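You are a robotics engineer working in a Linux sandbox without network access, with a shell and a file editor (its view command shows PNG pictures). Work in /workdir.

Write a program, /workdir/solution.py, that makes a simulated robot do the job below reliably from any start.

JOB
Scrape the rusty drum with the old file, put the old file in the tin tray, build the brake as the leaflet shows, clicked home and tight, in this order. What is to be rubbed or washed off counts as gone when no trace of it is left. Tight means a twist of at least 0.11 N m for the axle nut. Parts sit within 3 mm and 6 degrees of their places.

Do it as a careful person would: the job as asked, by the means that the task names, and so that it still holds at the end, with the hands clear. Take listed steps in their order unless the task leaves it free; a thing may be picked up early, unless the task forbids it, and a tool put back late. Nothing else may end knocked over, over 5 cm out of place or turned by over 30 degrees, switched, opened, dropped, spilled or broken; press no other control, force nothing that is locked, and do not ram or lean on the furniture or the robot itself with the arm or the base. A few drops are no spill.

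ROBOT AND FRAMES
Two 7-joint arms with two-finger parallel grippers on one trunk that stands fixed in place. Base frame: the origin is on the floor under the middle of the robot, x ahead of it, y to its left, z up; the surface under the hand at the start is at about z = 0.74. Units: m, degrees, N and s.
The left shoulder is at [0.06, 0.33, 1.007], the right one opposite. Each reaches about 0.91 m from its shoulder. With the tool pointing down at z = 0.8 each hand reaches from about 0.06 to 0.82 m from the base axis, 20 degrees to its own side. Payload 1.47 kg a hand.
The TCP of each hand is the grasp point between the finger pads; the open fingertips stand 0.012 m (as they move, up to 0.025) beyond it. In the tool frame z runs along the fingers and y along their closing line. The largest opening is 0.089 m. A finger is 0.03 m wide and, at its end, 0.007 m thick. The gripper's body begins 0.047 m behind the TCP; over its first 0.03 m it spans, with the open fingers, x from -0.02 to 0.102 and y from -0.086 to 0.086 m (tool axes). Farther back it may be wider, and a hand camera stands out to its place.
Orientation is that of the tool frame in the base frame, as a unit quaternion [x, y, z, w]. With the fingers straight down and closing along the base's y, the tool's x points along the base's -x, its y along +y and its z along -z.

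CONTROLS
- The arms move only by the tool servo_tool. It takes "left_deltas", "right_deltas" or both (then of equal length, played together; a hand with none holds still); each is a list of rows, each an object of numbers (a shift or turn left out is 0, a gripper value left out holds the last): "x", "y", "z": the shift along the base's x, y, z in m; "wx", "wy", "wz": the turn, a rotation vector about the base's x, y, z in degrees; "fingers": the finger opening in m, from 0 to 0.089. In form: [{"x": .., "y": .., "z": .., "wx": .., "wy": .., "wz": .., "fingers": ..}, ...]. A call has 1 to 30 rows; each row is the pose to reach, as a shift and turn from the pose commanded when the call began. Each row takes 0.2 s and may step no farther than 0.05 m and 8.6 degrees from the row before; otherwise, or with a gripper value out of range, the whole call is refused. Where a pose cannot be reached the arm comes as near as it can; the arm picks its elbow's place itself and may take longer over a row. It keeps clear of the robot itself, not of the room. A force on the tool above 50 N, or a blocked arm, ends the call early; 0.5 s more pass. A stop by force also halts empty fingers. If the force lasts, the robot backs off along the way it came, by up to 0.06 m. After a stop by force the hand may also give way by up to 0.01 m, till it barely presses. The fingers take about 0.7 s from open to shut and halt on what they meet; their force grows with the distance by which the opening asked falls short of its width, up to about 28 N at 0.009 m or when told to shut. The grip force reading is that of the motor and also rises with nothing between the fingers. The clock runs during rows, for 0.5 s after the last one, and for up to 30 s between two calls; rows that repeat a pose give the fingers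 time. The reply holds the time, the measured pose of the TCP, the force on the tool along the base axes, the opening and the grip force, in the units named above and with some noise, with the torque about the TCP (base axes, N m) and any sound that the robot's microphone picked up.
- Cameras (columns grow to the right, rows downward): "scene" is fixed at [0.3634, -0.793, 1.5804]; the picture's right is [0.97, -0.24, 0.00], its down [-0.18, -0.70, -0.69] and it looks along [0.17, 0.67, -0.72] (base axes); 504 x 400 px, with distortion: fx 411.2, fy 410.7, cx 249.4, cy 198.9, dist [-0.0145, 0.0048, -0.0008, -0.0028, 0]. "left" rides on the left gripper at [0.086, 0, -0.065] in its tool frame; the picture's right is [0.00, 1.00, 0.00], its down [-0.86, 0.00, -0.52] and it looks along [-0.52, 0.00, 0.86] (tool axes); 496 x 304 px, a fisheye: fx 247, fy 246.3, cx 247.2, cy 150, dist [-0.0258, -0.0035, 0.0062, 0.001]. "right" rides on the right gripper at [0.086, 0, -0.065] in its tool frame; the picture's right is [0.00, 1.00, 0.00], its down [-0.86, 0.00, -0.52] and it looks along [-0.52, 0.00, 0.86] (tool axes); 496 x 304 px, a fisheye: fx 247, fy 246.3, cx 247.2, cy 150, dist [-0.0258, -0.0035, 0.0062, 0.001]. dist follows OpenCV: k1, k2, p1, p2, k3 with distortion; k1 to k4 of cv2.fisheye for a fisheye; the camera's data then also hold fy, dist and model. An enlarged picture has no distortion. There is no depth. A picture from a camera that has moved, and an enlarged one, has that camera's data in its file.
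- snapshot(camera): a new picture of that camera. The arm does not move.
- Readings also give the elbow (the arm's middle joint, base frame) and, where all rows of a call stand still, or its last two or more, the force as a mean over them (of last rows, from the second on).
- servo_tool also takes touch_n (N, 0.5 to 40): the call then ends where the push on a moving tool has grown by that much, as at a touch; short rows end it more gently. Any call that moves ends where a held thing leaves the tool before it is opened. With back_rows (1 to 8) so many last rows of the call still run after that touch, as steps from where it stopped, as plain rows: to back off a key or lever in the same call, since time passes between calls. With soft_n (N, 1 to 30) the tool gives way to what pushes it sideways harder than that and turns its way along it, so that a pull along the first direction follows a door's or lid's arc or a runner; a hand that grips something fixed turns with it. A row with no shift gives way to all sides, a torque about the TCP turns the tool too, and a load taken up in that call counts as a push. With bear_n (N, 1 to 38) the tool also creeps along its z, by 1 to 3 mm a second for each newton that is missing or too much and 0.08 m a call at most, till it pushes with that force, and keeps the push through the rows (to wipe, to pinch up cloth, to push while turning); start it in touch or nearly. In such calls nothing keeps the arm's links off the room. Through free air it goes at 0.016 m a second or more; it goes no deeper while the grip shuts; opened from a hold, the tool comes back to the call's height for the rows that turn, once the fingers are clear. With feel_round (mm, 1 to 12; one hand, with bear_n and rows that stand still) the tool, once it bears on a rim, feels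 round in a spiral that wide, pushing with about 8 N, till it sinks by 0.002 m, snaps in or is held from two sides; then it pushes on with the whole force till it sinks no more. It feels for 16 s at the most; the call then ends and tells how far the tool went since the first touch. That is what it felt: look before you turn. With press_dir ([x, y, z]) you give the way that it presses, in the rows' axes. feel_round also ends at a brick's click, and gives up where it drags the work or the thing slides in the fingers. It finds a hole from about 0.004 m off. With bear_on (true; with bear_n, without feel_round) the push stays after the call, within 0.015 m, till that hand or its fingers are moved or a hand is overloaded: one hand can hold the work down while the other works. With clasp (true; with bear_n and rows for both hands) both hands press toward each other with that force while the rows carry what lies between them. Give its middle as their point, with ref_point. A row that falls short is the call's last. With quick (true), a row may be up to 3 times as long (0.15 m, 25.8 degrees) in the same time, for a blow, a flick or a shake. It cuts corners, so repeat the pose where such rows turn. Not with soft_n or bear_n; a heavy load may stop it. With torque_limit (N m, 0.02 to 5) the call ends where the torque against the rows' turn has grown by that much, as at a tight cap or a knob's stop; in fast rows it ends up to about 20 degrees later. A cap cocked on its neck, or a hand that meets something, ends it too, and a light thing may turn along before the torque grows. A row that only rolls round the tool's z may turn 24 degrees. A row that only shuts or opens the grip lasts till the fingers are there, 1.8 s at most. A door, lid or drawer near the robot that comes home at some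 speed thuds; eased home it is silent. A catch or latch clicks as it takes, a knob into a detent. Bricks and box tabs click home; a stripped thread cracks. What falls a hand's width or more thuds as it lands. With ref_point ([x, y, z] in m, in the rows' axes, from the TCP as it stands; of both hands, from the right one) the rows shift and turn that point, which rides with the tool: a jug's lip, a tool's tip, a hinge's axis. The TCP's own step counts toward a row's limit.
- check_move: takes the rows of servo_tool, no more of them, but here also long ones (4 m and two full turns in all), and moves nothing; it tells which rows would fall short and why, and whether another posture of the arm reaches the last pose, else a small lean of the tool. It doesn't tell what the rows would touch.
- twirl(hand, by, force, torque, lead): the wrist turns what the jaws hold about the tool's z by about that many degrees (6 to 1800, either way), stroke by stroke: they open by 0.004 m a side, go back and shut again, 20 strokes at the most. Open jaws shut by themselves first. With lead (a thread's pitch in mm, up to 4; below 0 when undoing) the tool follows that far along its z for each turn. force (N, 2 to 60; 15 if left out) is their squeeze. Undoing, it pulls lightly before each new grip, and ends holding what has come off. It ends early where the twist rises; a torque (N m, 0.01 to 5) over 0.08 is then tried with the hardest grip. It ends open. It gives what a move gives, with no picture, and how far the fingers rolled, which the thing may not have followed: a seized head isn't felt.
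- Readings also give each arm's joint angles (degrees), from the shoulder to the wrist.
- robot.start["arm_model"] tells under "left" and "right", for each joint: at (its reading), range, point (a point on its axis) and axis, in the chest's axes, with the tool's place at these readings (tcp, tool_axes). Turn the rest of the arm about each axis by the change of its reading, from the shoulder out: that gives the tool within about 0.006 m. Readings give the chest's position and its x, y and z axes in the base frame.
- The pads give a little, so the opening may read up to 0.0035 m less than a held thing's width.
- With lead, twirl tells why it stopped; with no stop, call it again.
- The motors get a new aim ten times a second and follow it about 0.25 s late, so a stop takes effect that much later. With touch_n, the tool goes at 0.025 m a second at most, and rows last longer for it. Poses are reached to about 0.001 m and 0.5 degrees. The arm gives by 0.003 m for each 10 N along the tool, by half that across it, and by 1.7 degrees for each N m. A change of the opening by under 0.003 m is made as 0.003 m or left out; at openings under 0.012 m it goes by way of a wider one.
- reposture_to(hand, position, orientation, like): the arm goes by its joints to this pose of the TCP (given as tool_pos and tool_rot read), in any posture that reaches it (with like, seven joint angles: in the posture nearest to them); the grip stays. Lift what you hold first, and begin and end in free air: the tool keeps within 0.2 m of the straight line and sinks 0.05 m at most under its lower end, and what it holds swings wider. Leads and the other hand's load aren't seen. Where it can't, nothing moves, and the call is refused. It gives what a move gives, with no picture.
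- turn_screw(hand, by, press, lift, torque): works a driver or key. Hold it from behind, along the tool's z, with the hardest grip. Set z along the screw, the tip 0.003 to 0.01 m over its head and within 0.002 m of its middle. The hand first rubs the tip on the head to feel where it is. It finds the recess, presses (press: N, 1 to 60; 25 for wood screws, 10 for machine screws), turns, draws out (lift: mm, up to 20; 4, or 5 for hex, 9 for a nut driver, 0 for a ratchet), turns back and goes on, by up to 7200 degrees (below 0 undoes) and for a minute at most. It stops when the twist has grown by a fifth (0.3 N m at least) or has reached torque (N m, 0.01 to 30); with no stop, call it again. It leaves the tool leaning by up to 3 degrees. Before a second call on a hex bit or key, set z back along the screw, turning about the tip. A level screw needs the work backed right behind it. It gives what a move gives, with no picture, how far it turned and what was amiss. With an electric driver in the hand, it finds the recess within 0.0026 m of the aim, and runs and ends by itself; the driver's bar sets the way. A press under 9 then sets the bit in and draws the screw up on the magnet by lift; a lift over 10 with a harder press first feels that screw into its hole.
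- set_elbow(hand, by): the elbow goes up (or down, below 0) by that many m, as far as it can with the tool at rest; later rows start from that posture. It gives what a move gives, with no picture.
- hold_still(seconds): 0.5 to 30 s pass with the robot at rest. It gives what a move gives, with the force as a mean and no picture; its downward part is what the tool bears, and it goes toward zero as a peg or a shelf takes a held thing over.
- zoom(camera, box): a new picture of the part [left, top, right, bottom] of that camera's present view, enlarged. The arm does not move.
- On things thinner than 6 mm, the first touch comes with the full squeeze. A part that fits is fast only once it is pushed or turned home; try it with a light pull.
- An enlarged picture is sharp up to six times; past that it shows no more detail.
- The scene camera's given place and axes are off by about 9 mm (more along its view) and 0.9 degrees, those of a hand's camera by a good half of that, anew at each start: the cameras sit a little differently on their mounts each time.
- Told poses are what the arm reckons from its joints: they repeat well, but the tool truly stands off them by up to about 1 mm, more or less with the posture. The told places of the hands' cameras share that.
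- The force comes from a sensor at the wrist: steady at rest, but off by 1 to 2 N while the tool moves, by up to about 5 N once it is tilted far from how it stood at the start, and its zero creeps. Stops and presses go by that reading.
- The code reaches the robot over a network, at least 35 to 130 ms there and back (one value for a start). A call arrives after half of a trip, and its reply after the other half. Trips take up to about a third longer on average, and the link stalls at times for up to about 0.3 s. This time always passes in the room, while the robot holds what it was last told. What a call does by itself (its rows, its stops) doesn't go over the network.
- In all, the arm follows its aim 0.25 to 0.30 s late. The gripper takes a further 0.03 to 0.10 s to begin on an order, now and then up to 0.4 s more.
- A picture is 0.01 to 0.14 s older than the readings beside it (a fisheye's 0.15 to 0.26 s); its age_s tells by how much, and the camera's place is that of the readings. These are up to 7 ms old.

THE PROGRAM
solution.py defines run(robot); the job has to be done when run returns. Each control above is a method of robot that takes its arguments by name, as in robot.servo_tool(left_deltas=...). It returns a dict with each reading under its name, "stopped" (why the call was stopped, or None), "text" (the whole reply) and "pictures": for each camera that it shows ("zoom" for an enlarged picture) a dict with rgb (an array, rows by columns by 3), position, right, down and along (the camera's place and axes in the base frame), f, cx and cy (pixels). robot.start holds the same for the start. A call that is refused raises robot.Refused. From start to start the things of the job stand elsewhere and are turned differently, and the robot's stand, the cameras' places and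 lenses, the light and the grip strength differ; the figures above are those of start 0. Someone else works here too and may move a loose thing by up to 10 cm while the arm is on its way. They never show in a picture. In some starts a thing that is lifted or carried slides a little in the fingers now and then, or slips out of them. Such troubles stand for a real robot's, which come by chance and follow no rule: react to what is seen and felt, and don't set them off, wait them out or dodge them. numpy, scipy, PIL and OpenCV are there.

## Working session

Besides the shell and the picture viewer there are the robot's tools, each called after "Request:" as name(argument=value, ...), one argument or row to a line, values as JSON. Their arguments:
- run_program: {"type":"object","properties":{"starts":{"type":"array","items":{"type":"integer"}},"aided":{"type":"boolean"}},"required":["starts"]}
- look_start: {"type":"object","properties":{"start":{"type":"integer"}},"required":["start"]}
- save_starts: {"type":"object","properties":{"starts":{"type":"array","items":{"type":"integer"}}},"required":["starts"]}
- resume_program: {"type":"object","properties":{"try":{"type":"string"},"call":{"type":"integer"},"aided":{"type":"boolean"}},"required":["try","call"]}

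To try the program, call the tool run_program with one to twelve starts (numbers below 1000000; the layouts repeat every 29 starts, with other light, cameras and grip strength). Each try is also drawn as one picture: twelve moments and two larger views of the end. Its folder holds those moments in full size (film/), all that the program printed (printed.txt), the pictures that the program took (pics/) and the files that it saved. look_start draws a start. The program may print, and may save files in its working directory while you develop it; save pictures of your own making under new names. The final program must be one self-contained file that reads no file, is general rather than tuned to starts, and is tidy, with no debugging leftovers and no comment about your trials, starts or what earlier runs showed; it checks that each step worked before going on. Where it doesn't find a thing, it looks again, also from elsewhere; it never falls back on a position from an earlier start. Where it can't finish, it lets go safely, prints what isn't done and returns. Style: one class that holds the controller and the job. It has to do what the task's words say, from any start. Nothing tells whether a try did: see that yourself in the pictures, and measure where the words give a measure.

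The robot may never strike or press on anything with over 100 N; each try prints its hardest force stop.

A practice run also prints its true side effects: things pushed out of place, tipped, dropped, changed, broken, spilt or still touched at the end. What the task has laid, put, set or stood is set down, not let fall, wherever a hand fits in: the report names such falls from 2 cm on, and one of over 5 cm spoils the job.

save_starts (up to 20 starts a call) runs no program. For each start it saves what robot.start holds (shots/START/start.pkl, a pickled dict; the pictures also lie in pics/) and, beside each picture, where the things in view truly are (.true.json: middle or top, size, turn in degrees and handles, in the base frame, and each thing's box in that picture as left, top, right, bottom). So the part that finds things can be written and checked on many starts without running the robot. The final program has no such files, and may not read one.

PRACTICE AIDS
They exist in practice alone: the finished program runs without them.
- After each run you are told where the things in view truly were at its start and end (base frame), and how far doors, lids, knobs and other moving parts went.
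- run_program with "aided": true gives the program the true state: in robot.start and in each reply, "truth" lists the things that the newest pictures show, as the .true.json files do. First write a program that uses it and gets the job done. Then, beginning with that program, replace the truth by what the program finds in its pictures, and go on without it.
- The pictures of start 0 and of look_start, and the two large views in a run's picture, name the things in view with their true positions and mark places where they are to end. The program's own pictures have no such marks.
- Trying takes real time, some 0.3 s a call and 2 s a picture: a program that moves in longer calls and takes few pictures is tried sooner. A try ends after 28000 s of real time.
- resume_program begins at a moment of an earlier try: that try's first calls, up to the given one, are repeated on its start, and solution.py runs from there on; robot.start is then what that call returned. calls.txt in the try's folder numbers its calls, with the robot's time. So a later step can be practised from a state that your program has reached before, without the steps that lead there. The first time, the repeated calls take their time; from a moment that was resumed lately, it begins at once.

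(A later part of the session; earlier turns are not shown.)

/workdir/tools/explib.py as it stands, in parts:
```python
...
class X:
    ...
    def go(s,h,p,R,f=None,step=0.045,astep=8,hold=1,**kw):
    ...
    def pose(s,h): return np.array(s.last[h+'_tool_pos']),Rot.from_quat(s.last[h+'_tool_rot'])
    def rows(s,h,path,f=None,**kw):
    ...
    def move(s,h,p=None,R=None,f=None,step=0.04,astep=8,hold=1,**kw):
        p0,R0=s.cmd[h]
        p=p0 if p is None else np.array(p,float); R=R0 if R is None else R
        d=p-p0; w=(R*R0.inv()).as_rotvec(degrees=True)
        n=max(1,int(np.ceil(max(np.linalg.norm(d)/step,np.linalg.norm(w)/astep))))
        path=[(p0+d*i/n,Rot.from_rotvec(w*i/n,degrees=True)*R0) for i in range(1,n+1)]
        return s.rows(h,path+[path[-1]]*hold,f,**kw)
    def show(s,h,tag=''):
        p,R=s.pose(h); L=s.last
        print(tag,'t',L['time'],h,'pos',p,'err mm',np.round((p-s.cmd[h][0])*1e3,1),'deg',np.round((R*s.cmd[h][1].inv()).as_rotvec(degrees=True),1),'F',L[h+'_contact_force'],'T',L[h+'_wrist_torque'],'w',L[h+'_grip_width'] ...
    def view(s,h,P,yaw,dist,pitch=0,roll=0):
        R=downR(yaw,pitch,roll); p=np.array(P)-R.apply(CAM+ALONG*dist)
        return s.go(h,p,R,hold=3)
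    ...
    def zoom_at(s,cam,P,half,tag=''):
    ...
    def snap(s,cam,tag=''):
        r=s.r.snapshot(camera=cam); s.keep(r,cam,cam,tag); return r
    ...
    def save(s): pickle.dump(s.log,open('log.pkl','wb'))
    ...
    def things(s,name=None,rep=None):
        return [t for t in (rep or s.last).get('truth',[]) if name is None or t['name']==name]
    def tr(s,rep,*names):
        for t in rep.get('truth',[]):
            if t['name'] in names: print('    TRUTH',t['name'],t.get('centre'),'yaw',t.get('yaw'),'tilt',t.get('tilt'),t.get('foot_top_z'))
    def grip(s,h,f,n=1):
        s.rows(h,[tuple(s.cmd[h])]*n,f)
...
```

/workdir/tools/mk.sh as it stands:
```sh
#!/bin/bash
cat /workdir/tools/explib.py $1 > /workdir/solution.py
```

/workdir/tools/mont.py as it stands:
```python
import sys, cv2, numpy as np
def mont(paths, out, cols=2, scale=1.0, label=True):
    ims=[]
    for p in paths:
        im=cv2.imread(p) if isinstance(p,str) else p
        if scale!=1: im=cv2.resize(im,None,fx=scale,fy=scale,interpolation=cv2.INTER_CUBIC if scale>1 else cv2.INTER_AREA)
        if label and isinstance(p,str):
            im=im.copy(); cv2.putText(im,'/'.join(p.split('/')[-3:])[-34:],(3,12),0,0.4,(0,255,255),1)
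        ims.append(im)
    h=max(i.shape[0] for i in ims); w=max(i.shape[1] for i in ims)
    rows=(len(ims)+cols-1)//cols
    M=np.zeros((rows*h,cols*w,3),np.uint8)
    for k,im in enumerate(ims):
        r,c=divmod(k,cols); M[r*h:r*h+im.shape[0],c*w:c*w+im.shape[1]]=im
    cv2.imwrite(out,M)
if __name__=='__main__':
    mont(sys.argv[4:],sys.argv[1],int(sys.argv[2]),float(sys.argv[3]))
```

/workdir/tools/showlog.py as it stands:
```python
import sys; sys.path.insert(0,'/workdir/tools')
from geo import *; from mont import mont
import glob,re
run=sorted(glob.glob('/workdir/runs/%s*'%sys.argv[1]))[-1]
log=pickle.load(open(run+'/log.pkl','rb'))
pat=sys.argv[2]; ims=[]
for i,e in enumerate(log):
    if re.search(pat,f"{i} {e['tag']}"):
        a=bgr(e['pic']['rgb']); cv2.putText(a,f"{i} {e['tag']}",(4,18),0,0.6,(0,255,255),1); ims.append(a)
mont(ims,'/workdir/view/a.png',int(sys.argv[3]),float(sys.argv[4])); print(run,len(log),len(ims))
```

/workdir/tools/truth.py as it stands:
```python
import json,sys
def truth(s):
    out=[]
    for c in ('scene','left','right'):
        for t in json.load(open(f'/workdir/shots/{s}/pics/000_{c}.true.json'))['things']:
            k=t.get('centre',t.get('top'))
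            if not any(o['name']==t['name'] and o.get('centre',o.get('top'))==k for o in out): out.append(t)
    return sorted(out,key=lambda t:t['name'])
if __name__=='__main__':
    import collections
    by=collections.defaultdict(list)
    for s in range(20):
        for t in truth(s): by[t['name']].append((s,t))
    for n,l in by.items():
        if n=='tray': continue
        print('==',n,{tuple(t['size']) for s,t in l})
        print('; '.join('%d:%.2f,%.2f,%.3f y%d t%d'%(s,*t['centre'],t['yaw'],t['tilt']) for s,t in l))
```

View /workdir/start0/pics/000_scene.png

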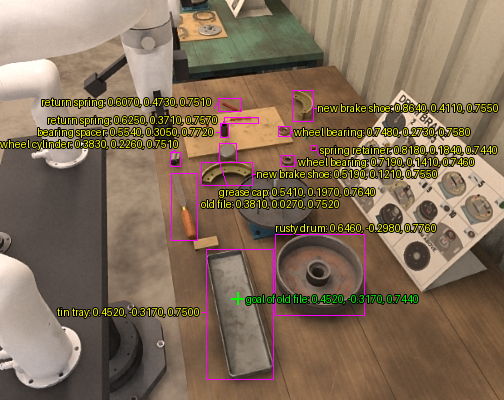

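```bash
cd /workdir; python3 -c "
import sys; sys.path.insert(0,'tools')
from truth import *
for t in truth(0): print(t)
"; ls runs/017_start0; cat runs/017_start0/calls.txt | cut -c1-150; ls runs/003_start0/pics | head -50; ls view
```

```text
{'name': 'axle nut', 'centre': [0.701, 0.071, 0.746], 'size': [0.026, 0.026, 0.012], 'yaw': 26.0, 'tilt': 0, 'foot_top_z': [0.74, 0.752]}
{'name': 'bearing spacer', 'centre': [0.554, 0.305, 0.772], 'size': [0.024, 0.024, 0.04], 'yaw': 59.0, 'tilt': 0, 'foot_top_z': [0.752, 0.792], 'box': [220, 123, 228, 137]}
{'name': 'grease cap', 'centre': [0.541, 0.197, 0.764], 'size': [0.052, 0.052, 0.036], 'yaw': 92.0, 'tilt': 16, 'foot_top_z': [0.74, 0.789], 'box': [219, 143, 236, 162]}
{'name': 'hold-down spring', 'centre': [0.382, 0.384, 0.747], 'size': [0.014, 0.013, 0.014], 'yaw': 152.0, 'tilt': 0, 'foot_top_z': [0.74, 0.754]}
{'name': 'new brake shoe', 'centre': [0.519, 0.121, 0.755], 'size': [0.061, 0.15, 0.03], 'yaw': 91.0, 'tilt': 0, 'foot_top_z': [0.74, 0.77], 'box': [201, 162, 252, 185]}
{'name': 'new brake shoe', 'centre': [0.864, 0.411, 0.755], 'size': [0.061, 0.15, 0.03], 'yaw': -9.0, 'tilt': 0, 'foot_top_z': [0.74, 0.77], 'box': [292, 90, 313, 121]}
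{'name': 'old file', 'centre': [0.381, 0.027, 0.752], 'size': [0.25, 0.024, 0.024], 'yaw': 93.0, 'tilt': 0, 'foot_top_z': [0.739, 0.764], 'box': [171, 173, 197, 240]}
{'name': 'return spring', 'centre': [0.625, 0.371, 0.757], 'size': [0.112, 0.01, 0.019], 'yaw': 177.0, 'tilt': 90, 'foot_top_z': [0.752, 0.762], 'box': [224, 117, 258, 123]}
{'name': 'return spring', 'centre': [0.607, 0.473, 0.751], 'size': [0.112, 0.01, 0.019], 'yaw': 124.0, 'tilt': 177, 'foot_top_z': [0.739, 0.763], 'box': [218, 98, 241, 111]}
{'name': 'rusty drum', 'centre': [0.646, -0.298, 0.776], 'size': [0.195, 0.195, 0.073], 'yaw': -160.0, 'tilt': 0, 'foot_top_z': [0.74, 0.813], 'box': [275, 234, 364, 315]}
{'name': 'spring retainer', 'centre': [0.818, 0.184, 0.744], 'size': [0.016, 0.016, 0.008], 'yaw': 71.0, 'tilt': 0, 'foot_top_z': [0.74, 0.748], 'box': [311, 145, 316, 150]}
{'name': 'tin tray', 'centre': [0.452, -0.317, 0.75], 'size': [0.3, 0.09, 0.02], 'yaw': -91.0, 'tilt': 0, 'foot_top_z': [0.74, 0.76], 'box': [206, 249, 273, 379]}
{'name': 'tray', 'top': [0.452, -0.317, 0.744], 'size': [0.294, 0.084], 'yaw': -91.0}
{'name': 'wheel bearing', 'centre': [0.719, 0.141, 0.746], 'size': [0.04, 0.04, 0.012], 'yaw': -75.0, 'tilt': 0, 'foot_top_z': [0.74, 0.752], 'box': [281, 155, 294, 166]}
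{'name': 'wheel bearing', 'centre': [0.748, 0.273, 0.758], 'size': [0.04, 0.04, 0.012], 'yaw': 2.0, 'tilt': 0, 'foot_top_z': [0.752, 0.764], 'box': [278, 126, 290, 136]}
{'name': 'wheel cylinder', 'centre': [0.383, 0.226, 0.751], 'size': [0.054, 0.022, 0.027], 'yaw': -105.0, 'tilt': 86, 'foot_top_z': [0.739, 0.763], 'box': [170, 152, 180, 166]}
calls.txt
film
film.png
pics
printed.txt
solution.py
1 2.8 s reposture_to
2 6.2 s reposture_to
3 8.6 s servo_tool
4 13.2 s servo_tool
5 14.9 s servo_tool
6 15.9 s servo_tool
7 17.0 s hold_still
8 19.4 s servo_tool
9 20.4 s servo_tool
10 21.4 s servo_tool
11 22.6 s servo_tool
12 22.6 s snapshot
13 24.1 s servo_tool
14 27.3 s servo_tool
15 28.5 s servo_tool
16 29.6 s hold_still
17 31.2 s servo_tool
18 32.8 s servo_tool
19 34.4 s servo_tool
20 36.0 s servo_tool
21 37.5 s servo_tool
22 39.1 s servo_tool
23 40.6 s servo_tool
24 41.8 s hold_still
25 41.8 s snapshot
26 45.8 s servo_tool
27 47.2 s servo_tool
28 47.2 s snapshot
29 47.3 s zoom
30 50.1 s servo_tool
31 51.1 s servo_tool
32 52.3 s hold_still
33 53.4 s hold_still
34 54.8 s servo_tool
35 56.0 s hold_still
36 56.0 s snapshot
37 57.2 s servo_tool
38 58.6 s servo_tool
39 63.8 s servo_tool
40 65.4 s servo_tool
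41 65.5 s zoom
42 65.5 s zoom
43 69.7 s servo_tool
44 70.7 s servo_tool
45 71.9 s hold_still
46 71.9 s zoom
47 72.0 s snapshot
48 72.9 s servo_tool
49 74.1 s servo_tool
50 75.7 s servo_tool
51 76.8 s hold_still
52 78.2 s servo_tool
53 79.6 s servo_tool
54 81.0 s servo_tool
55 82.4 s servo_tool
56 83.8 s servo_tool
57 84.8 s servo_tool
000_left.json
000_left.png
000_right.json
000_right.png
000_scene.json
000_scene.png
002_right.json
002_right.png
003_zoom.json
003_zoom.png
004_zoom.json
004_zoom.png
005_zoom.json
005_zoom.png
006_zoom.json
006_zoom.png
007_zoom.json
007_zoom.png
008_zoom.json
008_zoom.png
009_zoom.json
009_zoom.png
010_zoom.json
010_zoom.png
011_zoom.json
011_zoom.png
012_zoom.json
012_zoom.png
013_zoom.json
013_zoom.png
014_zoom.json
014_zoom.png
a.png
b.png
c.png
```

```bash
cd /workdir; python3 tools/mont.py view/a.png 4 0.75 runs/003_start0/pics/0{03,04,05,06,07,08,09,10,11,12,13,14}_zoom.png; python3 -c "
import cv2; print(cv2.imread('view/a.png').shape)"; cut -c1-260 runs/017_start0/printed.txt | tail -32
```

```text
(1116, 1488, 3)
before t 65.4 right pos [ 0.6228 -0.2515  0.9538] err mm [-0.9 -0.5 -2.1] deg [-0.1 -0.4  0.1] F [-0.1, -0.2, 0.4] T [0.04, -0.01, 0.0] w 0.0251 0.1 q [4.9, 31.1, 19.3, 80.0, -35.6, 88.1, -52.1] {}
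STOP stopped in row 3 (right hand): the force on the tool changed by as much as was asked; the 
at stud t 69.7 right pos [ 0.6179 -0.2906  0.8853] err mm [0. 0. 0.] deg [0. 0. 0.] F [0.1, 1.1, 0.5] T [-0.02, -0.02, 0.02] w 0.0251 0.1 q [1.0, 31.1, 17.6, 91.2, -37.4, 76.4, -50.1] {}
   TXT ["right joints allow a turn about the tool's z of: [270.0, -130.0]", "stopped in row 3 (right hand): the force on the tool changed by as much as was asked; the commanded pose now lies on the row's line, as far along as the tool got"]
stud F [2.7, 0.4, 0.3] T [0.04, 0.09, -0.08] w 0.0089 [ 0.6183 -0.2906  0.8853]
right alone F [1.6, -0.1, 0.4] T [0.04, -0.01, 0.07] w 0.0089 [ 0.6182 -0.2906  0.8853]
SHORT ['time: 78.2', "right joints allow a turn about the tool's z of: [240.0, -130.0]"]
tip96 t 78.2 right pos [ 0.6117 -0.3248  0.8876] err mm [0. 0. 0.] deg [0. 0. 0.] F [0.3, -0.2, -22.3] T [0.91, -0.11, -0.02] w 0.0089 28.1 q [-3.0, 28.2, 17.1, 94.9, -35.9, 73.6, -54.1] {}
tip108 t 79.6 right pos [ 0.6098 -0.3528  0.9103] err mm [0.8 3.  6.2] deg [-0.9 -0.1 -0.3] F [0.3, -0.4, -21.4] T [0.92, -0.16, 0.0] w 0.0089 28.0 q [-3.9, 25.5, 15.9, 95.8, -37.4, 74.7, -55.5] {}
tip120 t 81.0 right pos [ 0.6042 -0.3862  0.9085] err mm [-0.   3.7  5.2] deg [-1.3  0.2 -0.1] F [0.0, 1.3, -22.3] T [0.94, -0.16, 0.01] w 0.0089 27.9 q [-6.4, 23.8, 14.5, 98.7, -38.2, 72.1, -57.9] {}
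tip132 t 82.4 right pos [ 0.6001 -0.4199  0.9021] err mm [0.5 3.3 5.9] deg [-2.1  0.3 -0.2] F [-0.1, 1.0, -22.4] T [0.71, -0.12, 0.01] w 0.0089 27.5 q [-15.0, 20.4, 14.8, 103.1, -28.4, 62.9, -68.5] {}
SHORT ['time: 83.8', "right joints allow a turn about the tool's z of: [270.0, -100.0]"]
tip144 t 83.8 right pos [ 0.5988 -0.4501  0.9039] err mm [0. 0. 0.] deg [0. 0. 0.] F [-1.3, 0.6, 3.0] T [-0.24, 0.12, -0.07] w 0.0089 27.7 q [-23.1, 18.8, 15.5, 104.6, -17.0, 57.4, -80.8] {}
STOP stopped in row 3 (right hand): the force on the tool passed its limit at 50 N (the reading
tip156 t 84.8 right pos [ 0.5995 -0.4641  0.9014] err mm [0. 0. 0.] deg [0. 0. 0.] F [-1.4, 1.1, -11.2] T [0.49, 0.27, 0.0] w 0.0089 28.2 q [-26.5, 19.6, 15.9, 103.7, -11.5, 56.7, -86.7] {}
Traceback (most recent call last):
  File "solution.py", line 166, in run
    x.rows(h,[(p+R.apply(g2),downR(hd,q)) for (p,R),q in zip(P[k:k+4],pit[k:k+4])]); x.show(h,'tip%d'%ths[min(k+3,len(ths)-1)])
    ~~~~~~^^^^^^^^^^^^^^^^^^^^^^^^^^^^^^^^^^^^^^^^^^^^^^^^^^^^^^^^^^^^^^^^^^^^^^^^^
  File "solution.py", line 66, in rows
    s.last=s.r.servo_tool(**{h+'_deltas':rows},**kw)
           ~~~~~~~~~~~~~~^^^^^^^^^^^^^^^^^^^^^^^^^^^
Refused: row 1 steps farther than a row can; nothing moved
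```

View /workdir/view/a.png

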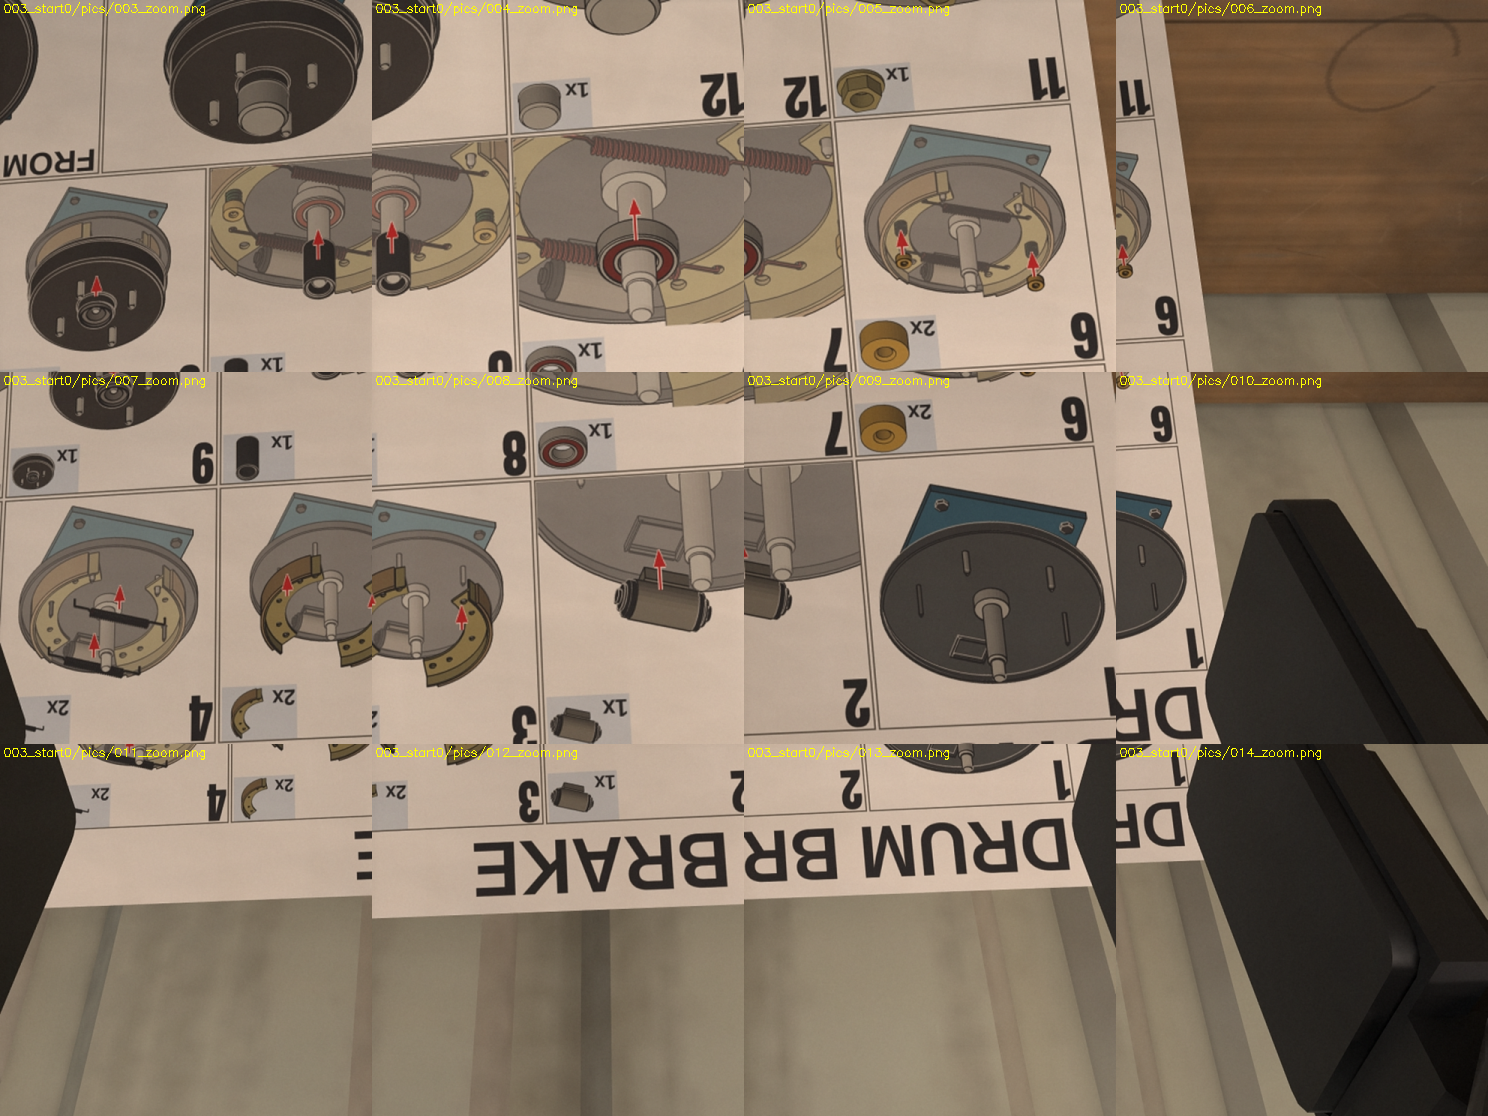

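```bash
cd /workdir; python3 tools/showlog.py 007 '^(4[89]|[5-8][0-9]) ' 7 0.45
```

```text
/workdir/runs/007_start0 83 35
```

View /workdir/view/a.png

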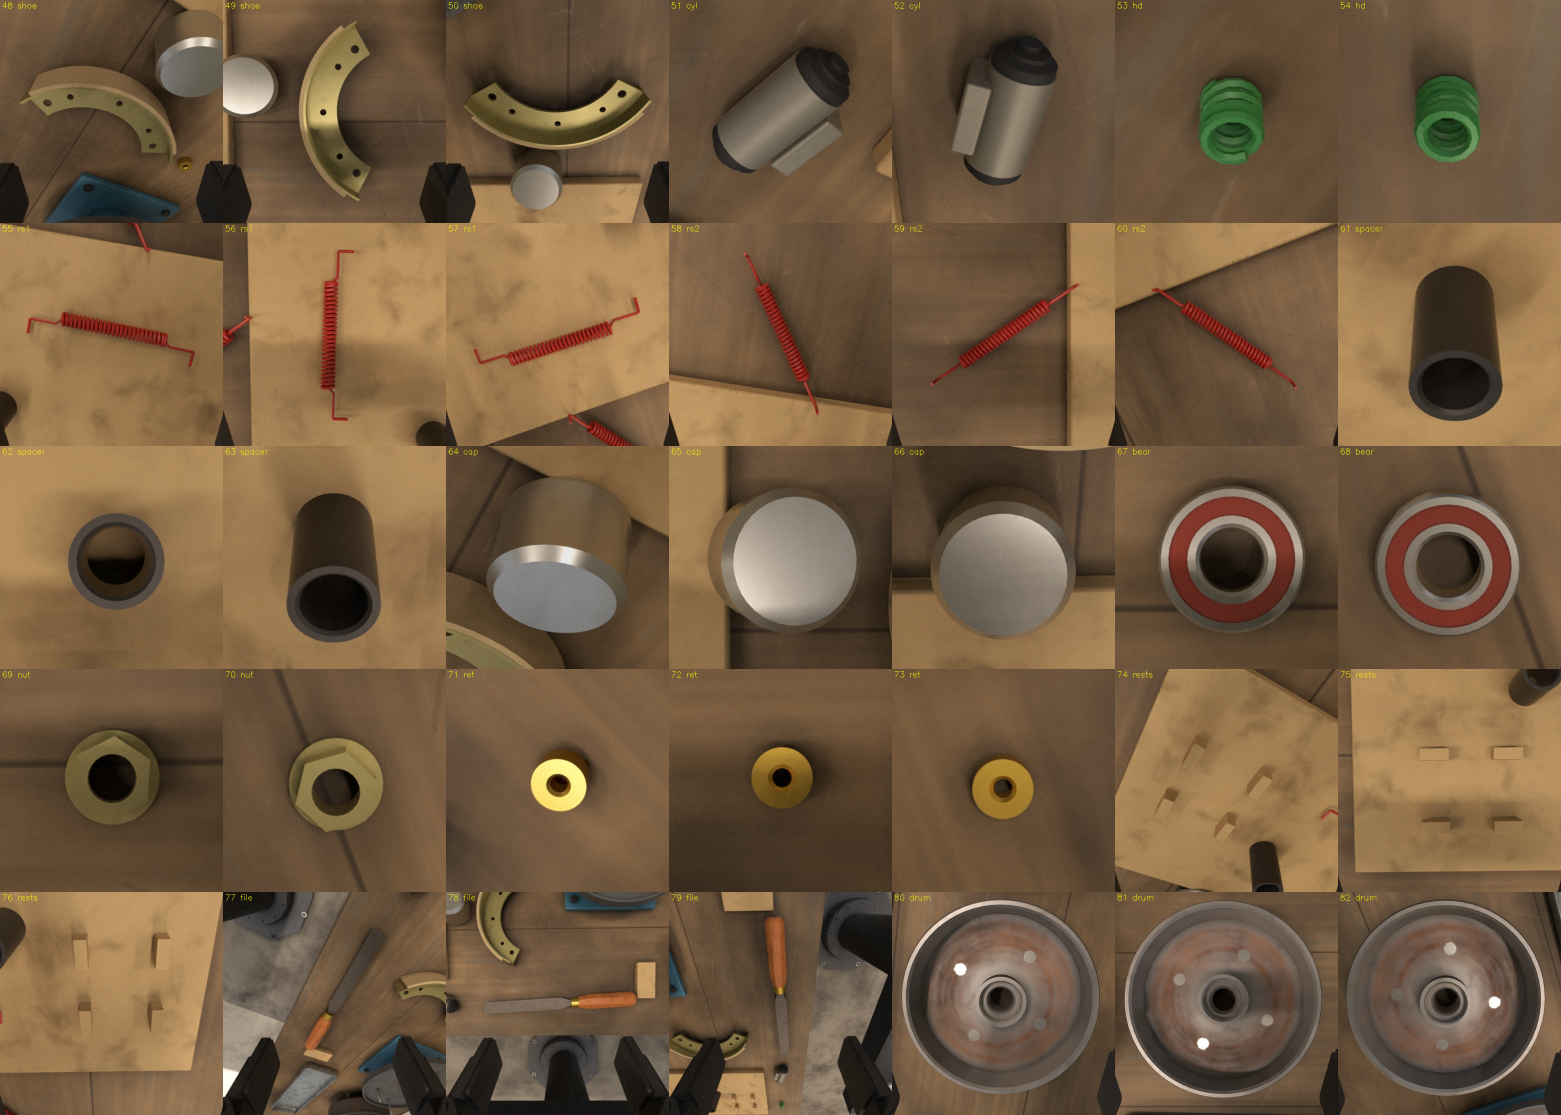

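```bash
cd /workdir; cut -c1-220 runs/017_start0/printed.txt | head -32; python3 tools/mont.py view/a.png 3 1 runs/017_start0/pics/04[1267]_*.png runs/017_start0/pics/02[89]_*.png; ls runs/017_start0/pics
```

```text
repost t 2.8 left pos [0.3001 0.4002 1.0497] err mm [ 0.1  0.2 -0.3] deg [-0.1 -0.1  0.3] F [0.0, -0.1, -0.1] T [0.0, 0.0, 0.0] w 0.0888 0.1 q [-17.1, -45.9, 0.4, 140.8, 0.4, 85.1, -76.6] {}
repost t 6.2 right pos [ 0.3998 -0.2504  1.0501] err mm [-0.2 -0.4  0.1] deg [0.1 0.  0. ] F [-0.1, -0.3, 0.1] T [0.04, -0.01, -0.01] w 0.0888 0.0 q [14.3, -25.3, -1.0, 127.7, -0.3, 77.7, -6.6] {}
preload F [3.4, 0.0, -6.2] T [0.03, -0.05, 0.11] w 0.0521 [ 0.6451 -0.2984  0.7947]
drag t 19.4 right pos [ 0.6142 -0.2996  0.7949] err mm [-0.8  0.4 -5.1] deg [-0.1  0.5 -0.1] F [4.0, 0.5, -8.2] T [-0.1, -0.09, -0.03] w 0.0516 27.2 q [3.3, 29.1, -0.2, 107.4, 0.0, 43.9, -11.7] {}
    TRUTH rusty drum [0.617, -0.299, 0.776] yaw -143.0 tilt 0 [0.74, 0.813]
u [-0.1392 -0.9903  0.    ]
pinch F [1.1, -1.2, 0.3] T [-0.43, 0.15, 0.14] w 0.0073 [ 0.6295 -0.2068  0.7993]
tip10 t 31.2 right pos [ 0.6291 -0.2136  0.8218] err mm [-0.5 -4.  -2.5] deg [-1.7  0.4 -0.2] F [0.0, -4.6, -5.5] T [-0.78, 0.06, 0.11] w 0.0073 27.9 q [6.7, 29.3, 2.9, 103.0, 9.2, 45.7, 11.0] {}
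tip20 t 32.8 right pos [ 0.6302 -0.2068  0.8452] err mm [-0.3 -3.7 -2.2] deg [-1.5  0.3 -0.2] F [-1.1, -4.6, -5.5] T [-0.74, 0.18, -0.08] w 0.0073 27.2 q [-0.1, 26.7, 8.0, 104.7, 20.0, 45.7, 1.4] {}
tip30 t 34.4 right pos [ 0.6307 -0.2034  0.865 ] err mm [-0.2 -3.1 -2.3] deg [-1.7  0.2 -0.3] F [0.0, -5.1, -5.3] T [-0.69, 0.02, 0.06] w 0.0073 28.0 q [-6.6, 25.3, 12.4, 105.7, 31.0, 47.4, -8.3] {}
tip42 t 36.0 right pos [ 0.6296 -0.2095  0.8854] err mm [ 0.1  0.8 -1.9] deg [-1.2  0.1  0. ] F [-0.1, -0.3, -6.1] T [-0.7, -0.01, -0.07] w 0.0076 28.4 q [-14.9, 25.1, 16.5, 106.2, 43.9, 52.5, -20.7] {}
tip57 t 37.5 right pos [ 0.6233 -0.2521  0.9118] err mm [-0.3  0.1 -1.5] deg [-1.  -0.1 -0.2] F [-0.1, -2.0, -10.4] T [-0.3, -0.05, -0.05] w 0.0073 28.0 q [-25.9, 26.4, 17.9, 105.4, 55.1, 65.2, -33.4] {}
tip72 t 39.1 right pos [ 0.617  -0.3005  0.9261] err mm [ 0.1 -1.1 -1.6] deg [-0.5  0.1 -0. ] F [0.3, -2.7, -16.4] T [-0.24, -0.03, 0.06] w 0.0073 27.7 q [-35.2, 32.9, 18.0, 101.3, 61.2, 79.8, -41.3] {}
tip84 t 40.6 right pos [ 0.6108 -0.3394  0.9284] err mm [-0.6 -0.5 -1.5] deg [-0.4  0.2 -0. ] F [-0.3, -1.2, -18.7] T [-0.22, 0.07, 0.08] w 0.0073 27.9 q [-41.2, 40.9, 18.3, 96.2, 63.6, 90.8, -44.7] {}
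stand F [0.2, -1.2, -20.0] T [-0.16, 0.07, 0.09] w 0.0073 [ 0.611  -0.3394  0.9284]
    TRUTH rusty drum [0.612, -0.326, 0.834] yaw 178.0 tilt 84 [0.693, 0.974]
left stud [ 0.5632 -0.2867  0.8317] [[-0.5416 -0.624   0.5633]
 [-0.7234  0.0048 -0.6904]
 [ 0.4281 -0.7814 -0.454 ]]
STOP stopped in row 3 (left hand): the force on the tool changed by as much as was asked; the c
at stud t 50.1 left pos [ 0.5624 -0.2843  0.8325] err mm [0. 0. 0.] deg [0. 0. 0.] F [0.2, -0.3, -0.6] T [-0.06, -0.01, 0.02] w 0.0259 0.0 q [34.1, 64.4, 34.0, 82.4, 25.5, -31.0, -111.2] {}
left grip F [0.2, -0.3, -0.5] T [-0.09, -0.05, 0.07] w 0.0092 [ 0.5629 -0.2842  0.8322]
right F [1.8, -1.7, -15.9] T [-0.21, -0.12, 0.06] w 0.0073 [ 0.6113 -0.3405  0.9283]
left alone F [1.6, -1.2, -0.6] T [-0.13, -0.17, 0.09] w 0.0092 [ 0.5629 -0.2843  0.8323]
    TRUTH rusty drum [0.613, -0.327, 0.834] yaw 178.0 tilt 84 [0.693, 0.974]
before t 65.4 right pos [ 0.6228 -0.2515  0.9538] err mm [-0.9 -0.5 -2.1] deg [-0.1 -0.4  0.1] F [-0.1, -0.2, 0.4] T [0.04, -0.01, 0.0] w 0.0251 0.1 q [4.9, 31.1, 19.3, 80.0, -35.6, 88.1, -52.1] {}
STOP stopped in row 3 (right hand): the force on the tool changed by as much as was asked; the 
at stud t 69.7 right pos [ 0.6179 -0.2906  0.8853] err mm [0. 0. 0.] deg [0. 0. 0.] F [0.1, 1.1, 0.5] T [-0.02, -0.02, 0.02] w 0.0251 0.1 q [1.0, 31.1, 17.6, 91.2, -37.4, 76.4, -50.1] {}
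   TXT ["right joints allow a turn about the tool's z of: [270.0, -130.0]", "stopped in row 3 (right hand): the force on the tool changed by as much as was asked; the commanded pose now lies on the row's line, as far alo
stud F [2.7, 0.4, 0.3] T [0.04, 0.09, -0.08] w 0.0089 [ 0.6183 -0.2906  0.8853]
right alone F [1.6, -0.1, 0.4] T [0.04, -0.01, 0.07] w 0.0089 [ 0.6182 -0.2906  0.8853]
SHORT ['time: 78.2', "right joints allow a turn about the tool's z of: [240.0, -130.0]"]
000_left.json
000_left.png
000_right.json
000_right.png
000_scene.json
000_scene.png
015_scene.json
015_scene.png
031_scene.json
031_scene.png
035_left.json
035_left.png
036_zoom.json
036_zoom.png
044_scene.json
044_scene.png
050_zoom.json
050_zoom.png
051_zoom.json
051_zoom.png
056_zoom.json
056_zoom.png
057_right.json
057_right.png[ WARN:0@0.008] global loadsave.cpp:275 findDecoder imread_('runs/017_start0/pics/04[1267]_*.png'): can't open/read file: check file path/integrity
Traceback (most recent call last):
  File "/workdir/tools/mont.py", line 17, in <module>
    mont(sys.argv[4:],sys.argv[1],int(sys.argv[2]),float(sys.argv[3]))
    ~~~~^^^^^^^^^^^^^^^^^^^^^^^^^^^^^^^^^^^^^^^^^^^^^^^^^^^^^^^^^^^^^^
  File "/workdir/tools/mont.py", line 8, in mont
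    im=im.copy(); cv2.putText(im,'/'.join(p.split('/')[-3:])[-34:],(3,12),0,0.4,(0,255,255),1)
       ^^^^^^^
AttributeError: 'NoneType' object has no attribute 'copy'
```

View /workdir/view/a.png

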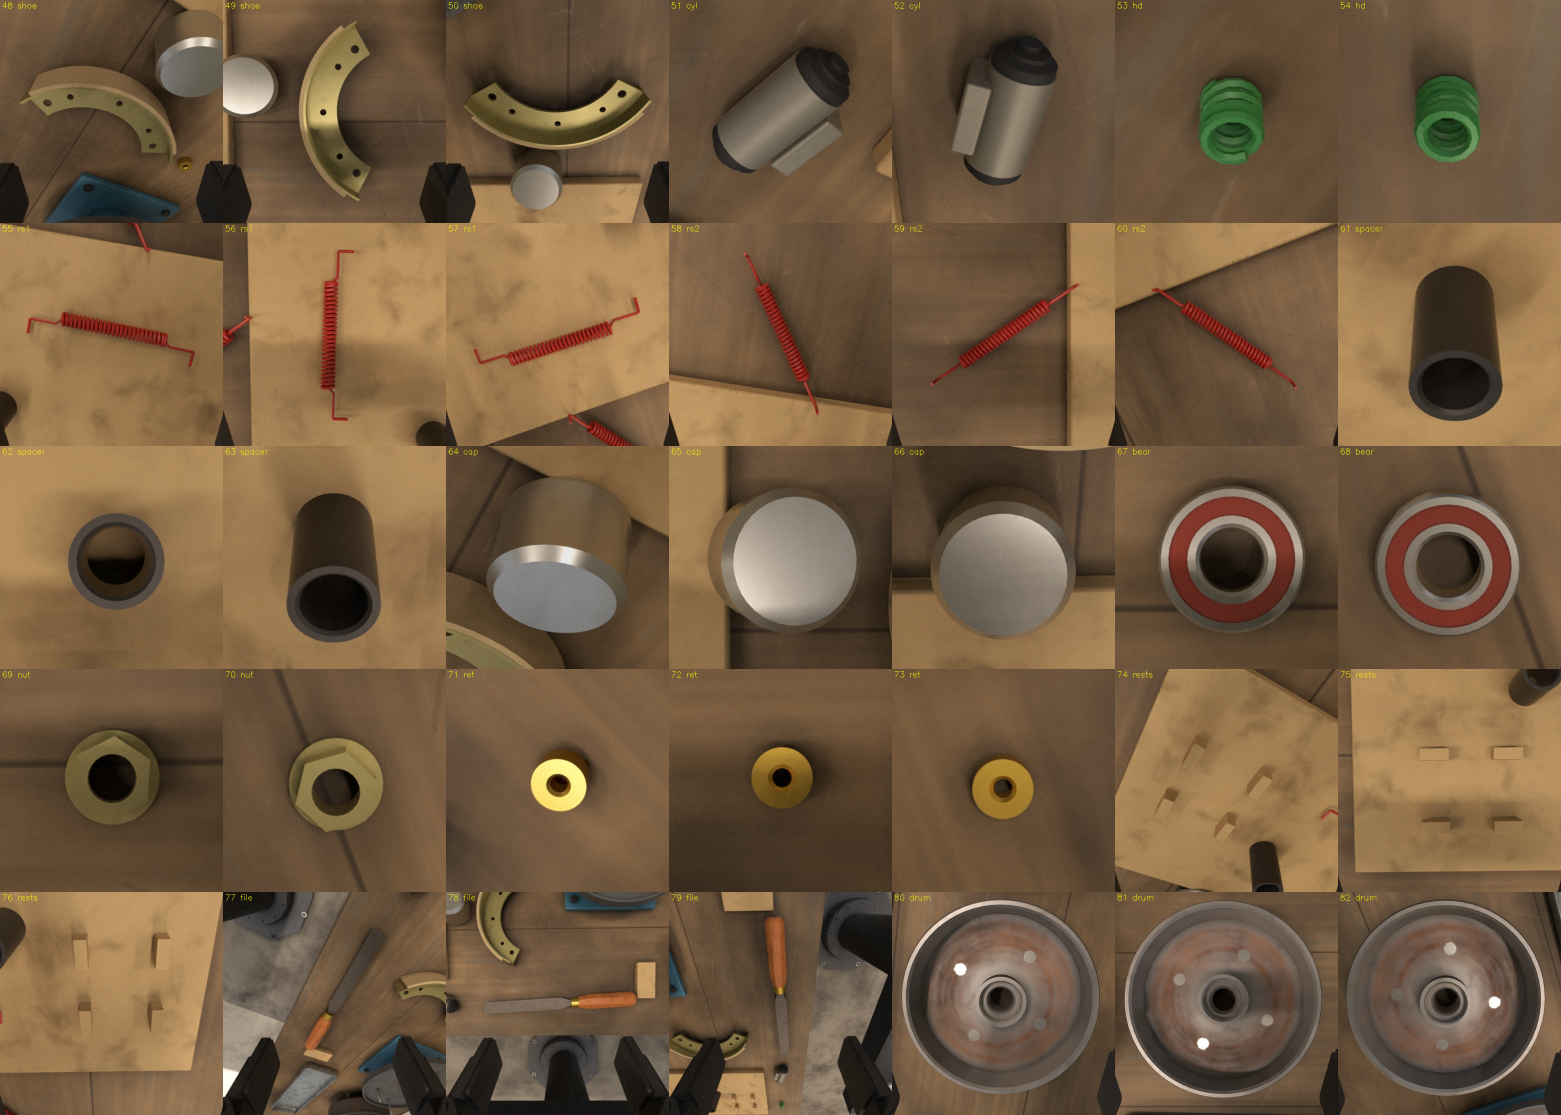

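```bash
cd /workdir; cat >> tools/explib.py <<'EOF'
PROF=np.array([[60,0],[92,27],[95,30],[97.5,63],[97.5,68],[95,73]])*1e-3
def roll_path(c,u,ths):
    "pose (p,R) of the drum frame rolling over toward u"
    ax=np.cross([0,0,1],u); out=[]; p=np.array(c,float); R=Rot.identity(); t=0
    pts=PROF[:,:1]*u+PROF[:,1:]*np.array([0,0,1])
    for th in ths:
        while t<th-1e-9:
            d=min(0.25,th-t); w=p+(Rot.from_rotvec(ax*d/2,degrees=True)*R).apply(pts); piv=(p+R.apply(pts))[np.argmin(w[:,2])]
            E=Rot.from_rotvec(ax*d,degrees=True); p=piv+E.apply(p-piv); R=E*R; t+=d
        out.append((p.copy(),R))
    return out
def frame(z,xh):
    z=np.array(z,float)/np.linalg.norm(z); xh=np.array(xh,float); xh=xh-z*(xh@z); xh/=np.linalg.norm(xh); return Rot.from_matrix(np.stack([xh,np.cross(z,xh),z],1))
def run(robot):
    import traceback
    x=X(robot)
    try: main(x,robot)
    except Exception: traceback.print_exc()
    finally: x.save()
EOF
cat > e8.py <<'EOF'
def main(x,robot):
    h='right'
    def still(tag,h=h):
        x.last=robot.hold_still(seconds=0.6); print(tag,'F',x.last[h+'_contact_force'],'T',x.last[h+'_wrist_torque'],'w',x.last[h+'_grip_width'],x.pose(h)[0])
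    def drum():
        r=x.snap('scene'); x.tr(r,'rusty drum'); return x.things('rusty drum',r)[0]
    D=np.array([0.617,-0.299,0.74]); u=np.array([-0.1392,-0.9903,0]); a=np.degrees(np.arctan2(u[1],u[0]))
    p,R=roll_path(D,u,[84])[0]; p=p-u*0.075
    al=np.radians(48); Rg=frame(np.cos(al)*np.array([0,0,1])+np.sin(al)*u,[0,0,1]); g=-u*0.055+[0,0,0.005]-Rg.apply([0,0,0.015])
    s2=p+R.apply(g); R2=R*Rg
    x.move(h,s2+[0,0,0.17]); x.go(h,s2-R2.apply([0,0,0.07])+[0,0,0.04],R2,f=0.024);  x.move(h,s2-R2.apply([0,0,0.05])); x.zoom_at(h,s2,0.06,'rstud')
    x.move(h,s2,R2,touch_n=2); x.show(h,'at stud'); x.grip(h,0); still('stud'); x.zoom_at('scene',s2,0.15,'both'); x.snap(h,'rstud')
    pl,RL=x.pose('left')
    x.grip('left',0.026); x.move('left',pl-RL.apply([0,0,0.06]),RL); x.move('left',x.cmd['left'][0]+[-0.07,0.1,0.12],RL); still('right alone')
    ths=np.arange(87,181,3); P=[(p-u*0.075,R) for p,R in roll_path(D,u,ths)]
    for k in range(0,len(P),4):
        x.rows(h,[(p+R.apply(g),R*Rg) for (p,R) in P[k:k+4]]); x.show(h,'tip%d'%ths[min(k+3,len(ths)-1)])
    still('flat'); x.grip(h,0.03); x.move(h,x.cmd[h][0]+[0,0,0.1]); x.grip(h,0.089); t=drum(); c=np.array(t['centre'])
    for yaw,pitch in((0,31),(-20,75),(90,0),(-100,0),(30,70),(-60,70)):
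        x.view(h,c,yaw,0.22,pitch=pitch); x.zoom_at(h,c,0.11,'flipped'); x.zoom_at(h,c+[0,0,0.03],0.045,'hub')
EOF
tools/mk.sh e8.py
```

```text
(no output)
```

Request:
resume_program(
  try="017_start0",
  call=40,
  aided=true,
)

```text
start 0: the program ran to its end; ended at 102 s after 27 calls; force stops 0; side effects: none; picture: runs/018_start0/film.png
truly, at the start (base frame, m): old file middle [0.381, 0.027, 0.752], turned 93.0 degrees; rusty drum middle [0.646, -0.298, 0.776], turned -160.0 degrees; tray top [0.452, -0.317, 0.744], turned -91.0 degrees; new brake shoe middle [0.519, 0.121, 0.755], turned 91.0 degrees; hold-down spring middle [0.382, 0.384, 0.747], turned 152.0 degrees; wheel bearing middle [0.719, 0.141, 0.746], turned -75.0 degrees; new brake shoe middle [0.864, 0.411, 0.755], turned -9.0 degrees; wheel bearing middle [0.748, 0.273, 0.758], turned 2.0 degrees; bearing spacer middle [0.554, 0.305, 0.772], turned 59.0 degrees; wheel cylinder middle [0.383, 0.226, 0.751], turned -105.0 degrees; return spring middle [0.625, 0.371, 0.757], turned 177.0 degrees; spring retainer middle [0.818, 0.184, 0.744], turned 71.0 degrees; return spring middle [0.607, 0.473, 0.751], turned 124.0 degrees; axle nut middle [0.701, 0.071, 0.746], turned 26.0 degrees; grease cap middle [0.541, 0.197, 0.764], turned 92.0 degrees; tin tray middle [0.452, -0.317, 0.75], turned -91.0 degrees
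truly, at the end (base frame, m): 
 0.0 q [27.2, 39.5, -8.0, 80.5, -36.0, 87.2, 128.5] {}
stud F [0.3, 0.2, 0.9] T [0.04, 0.02, 0.0] w 0.0092 [ 0.6199 -0.2792  0.8971]
right alone F [0.1, -0.2, 0.9] T [0.06, -0.04, 0.06] w 0.0092 [ 0.6198 -0.2793  0.8972]
tip96 t 85.4 right pos [ 0.6154 -0.3107  0.9112] err mm [0.3 1.9 0.9] deg [ 0.1 -0.2  0.2] F [-0.3, 3.1, -0.1] T [0.06, -0.11, 0.0] w 0.0092 28.0 q [20.4, 29.4, -6.9, 90.4, -30.6, 77.0, 123.3] {}
tip108 t 86.8 right pos [ 0.6102 -0.3497  0.9196] err mm [ 0.2 -0.9  1.5] deg [ 0.  -0.1  0.1] F [-0.4, 0.2, 2.4] T [-0.06, 0.07, -0.07] w 0.0092 27.5 q [12.4, 22.2, -6.6, 97.4, -22.4, 68.2, 114.0] {}
tip120 t 88.1 right pos [ 0.6048 -0.3898  0.9201] err mm [ 0.  -3.9  1.6] deg [-0.1 -0.1 -0.1] F [-1.5, -3.1, 3.6] T [-0.12, 0.04, 0.02] w 0.0092 27.3 q [4.0, 18.1, -6.5, 102.1, -11.4, 61.5, 101.5] {}
tip132 t 89.5 right pos [ 0.599  -0.428   0.9121] err mm [-0.6 -5.6  0.2] deg [-0.5 -0.1 -0.3] F [-0.5, -6.4, 0.1] T [-0.2, 0.05, -0.04] w 0.0092 27.8 q [-4.6, 17.6, -6.2, 103.8, 1.7, 58.4, 87.0] {}
tip144 t 91.0 right pos [ 0.5947 -0.4552  0.8907] err mm [-0.1  1.6 -7. ] deg [0.  0.  0.1] F [0.0, 0.9, -16.1] T [0.09, -0.01, 0.04] w 0.0092 28.0 q [-13.3, 20.8, -4.8, 102.9, 15.9, 59.5, 71.6] {}
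tip156 t 93.2 right pos [ 0.5909 -0.4877  0.8765] err mm [ 0.4 -0.3 -0.2] deg [0.1 0.  0.1] F [-0.2, 0.4, -16.0] T [-0.02, 0.05, 0.06] w 0.0092 27.5 q [-22.1, 26.5, -3.6, 97.7, 27.0, 66.1, 59.1] {}
tip168 t 95.3 right pos [ 0.5878 -0.5142  0.8499] err mm [ 0.9 -1.1  0.2] deg [-0.  -0.3 -0.1] F [0.2, -1.2, -13.7] T [-0.03, 0.05, 0.03] w 0.0092 27.8 q [-30.2, 35.0, -1.9, 91.0, 35.3, 73.7, 49.9] {}
tip180 t 96.7 right pos [ 0.5844 -0.5325  0.8206] err mm [0.2 0.2 2.7] deg [-0.  -0.2  0.2] F [-1.4, 0.5, -8.1] T [-0.09, 0.14, 0.0] w 0.0092 28.5 q [-37.4, 45.8, 0.5, 81.8, 40.6, 82.8, 44.1] {}
flat F [0.4, 1.7, -5.8] T [-0.01, 0.11, 0.09] w 0.0092 [ 0.5844 -0.5325  0.8206]
Traceback (most recent call last):
  File "solution.py", line 137, in run
    try: main(x,robot)
         ~~~~^^^^^^^^^
  File "solution.py", line 157, in main
    still('flat'); x.grip(h,0.03); x.move(h,x.cmd[h][0]+[0,0,0.1]); x.grip(h,0.089); t=drum(); c=np.array(t['centre'])
                                                                                       ~~~~^^
  File "solution.py", line 145, in drum
    r=x.snap('scene'); x.tr(r,'rusty drum'); return x.things('rusty drum',r)[0]
                                                    ~~~~~~~~~~~~~~~~~~~~~~~~^^^
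IndexError: list index out of range
```

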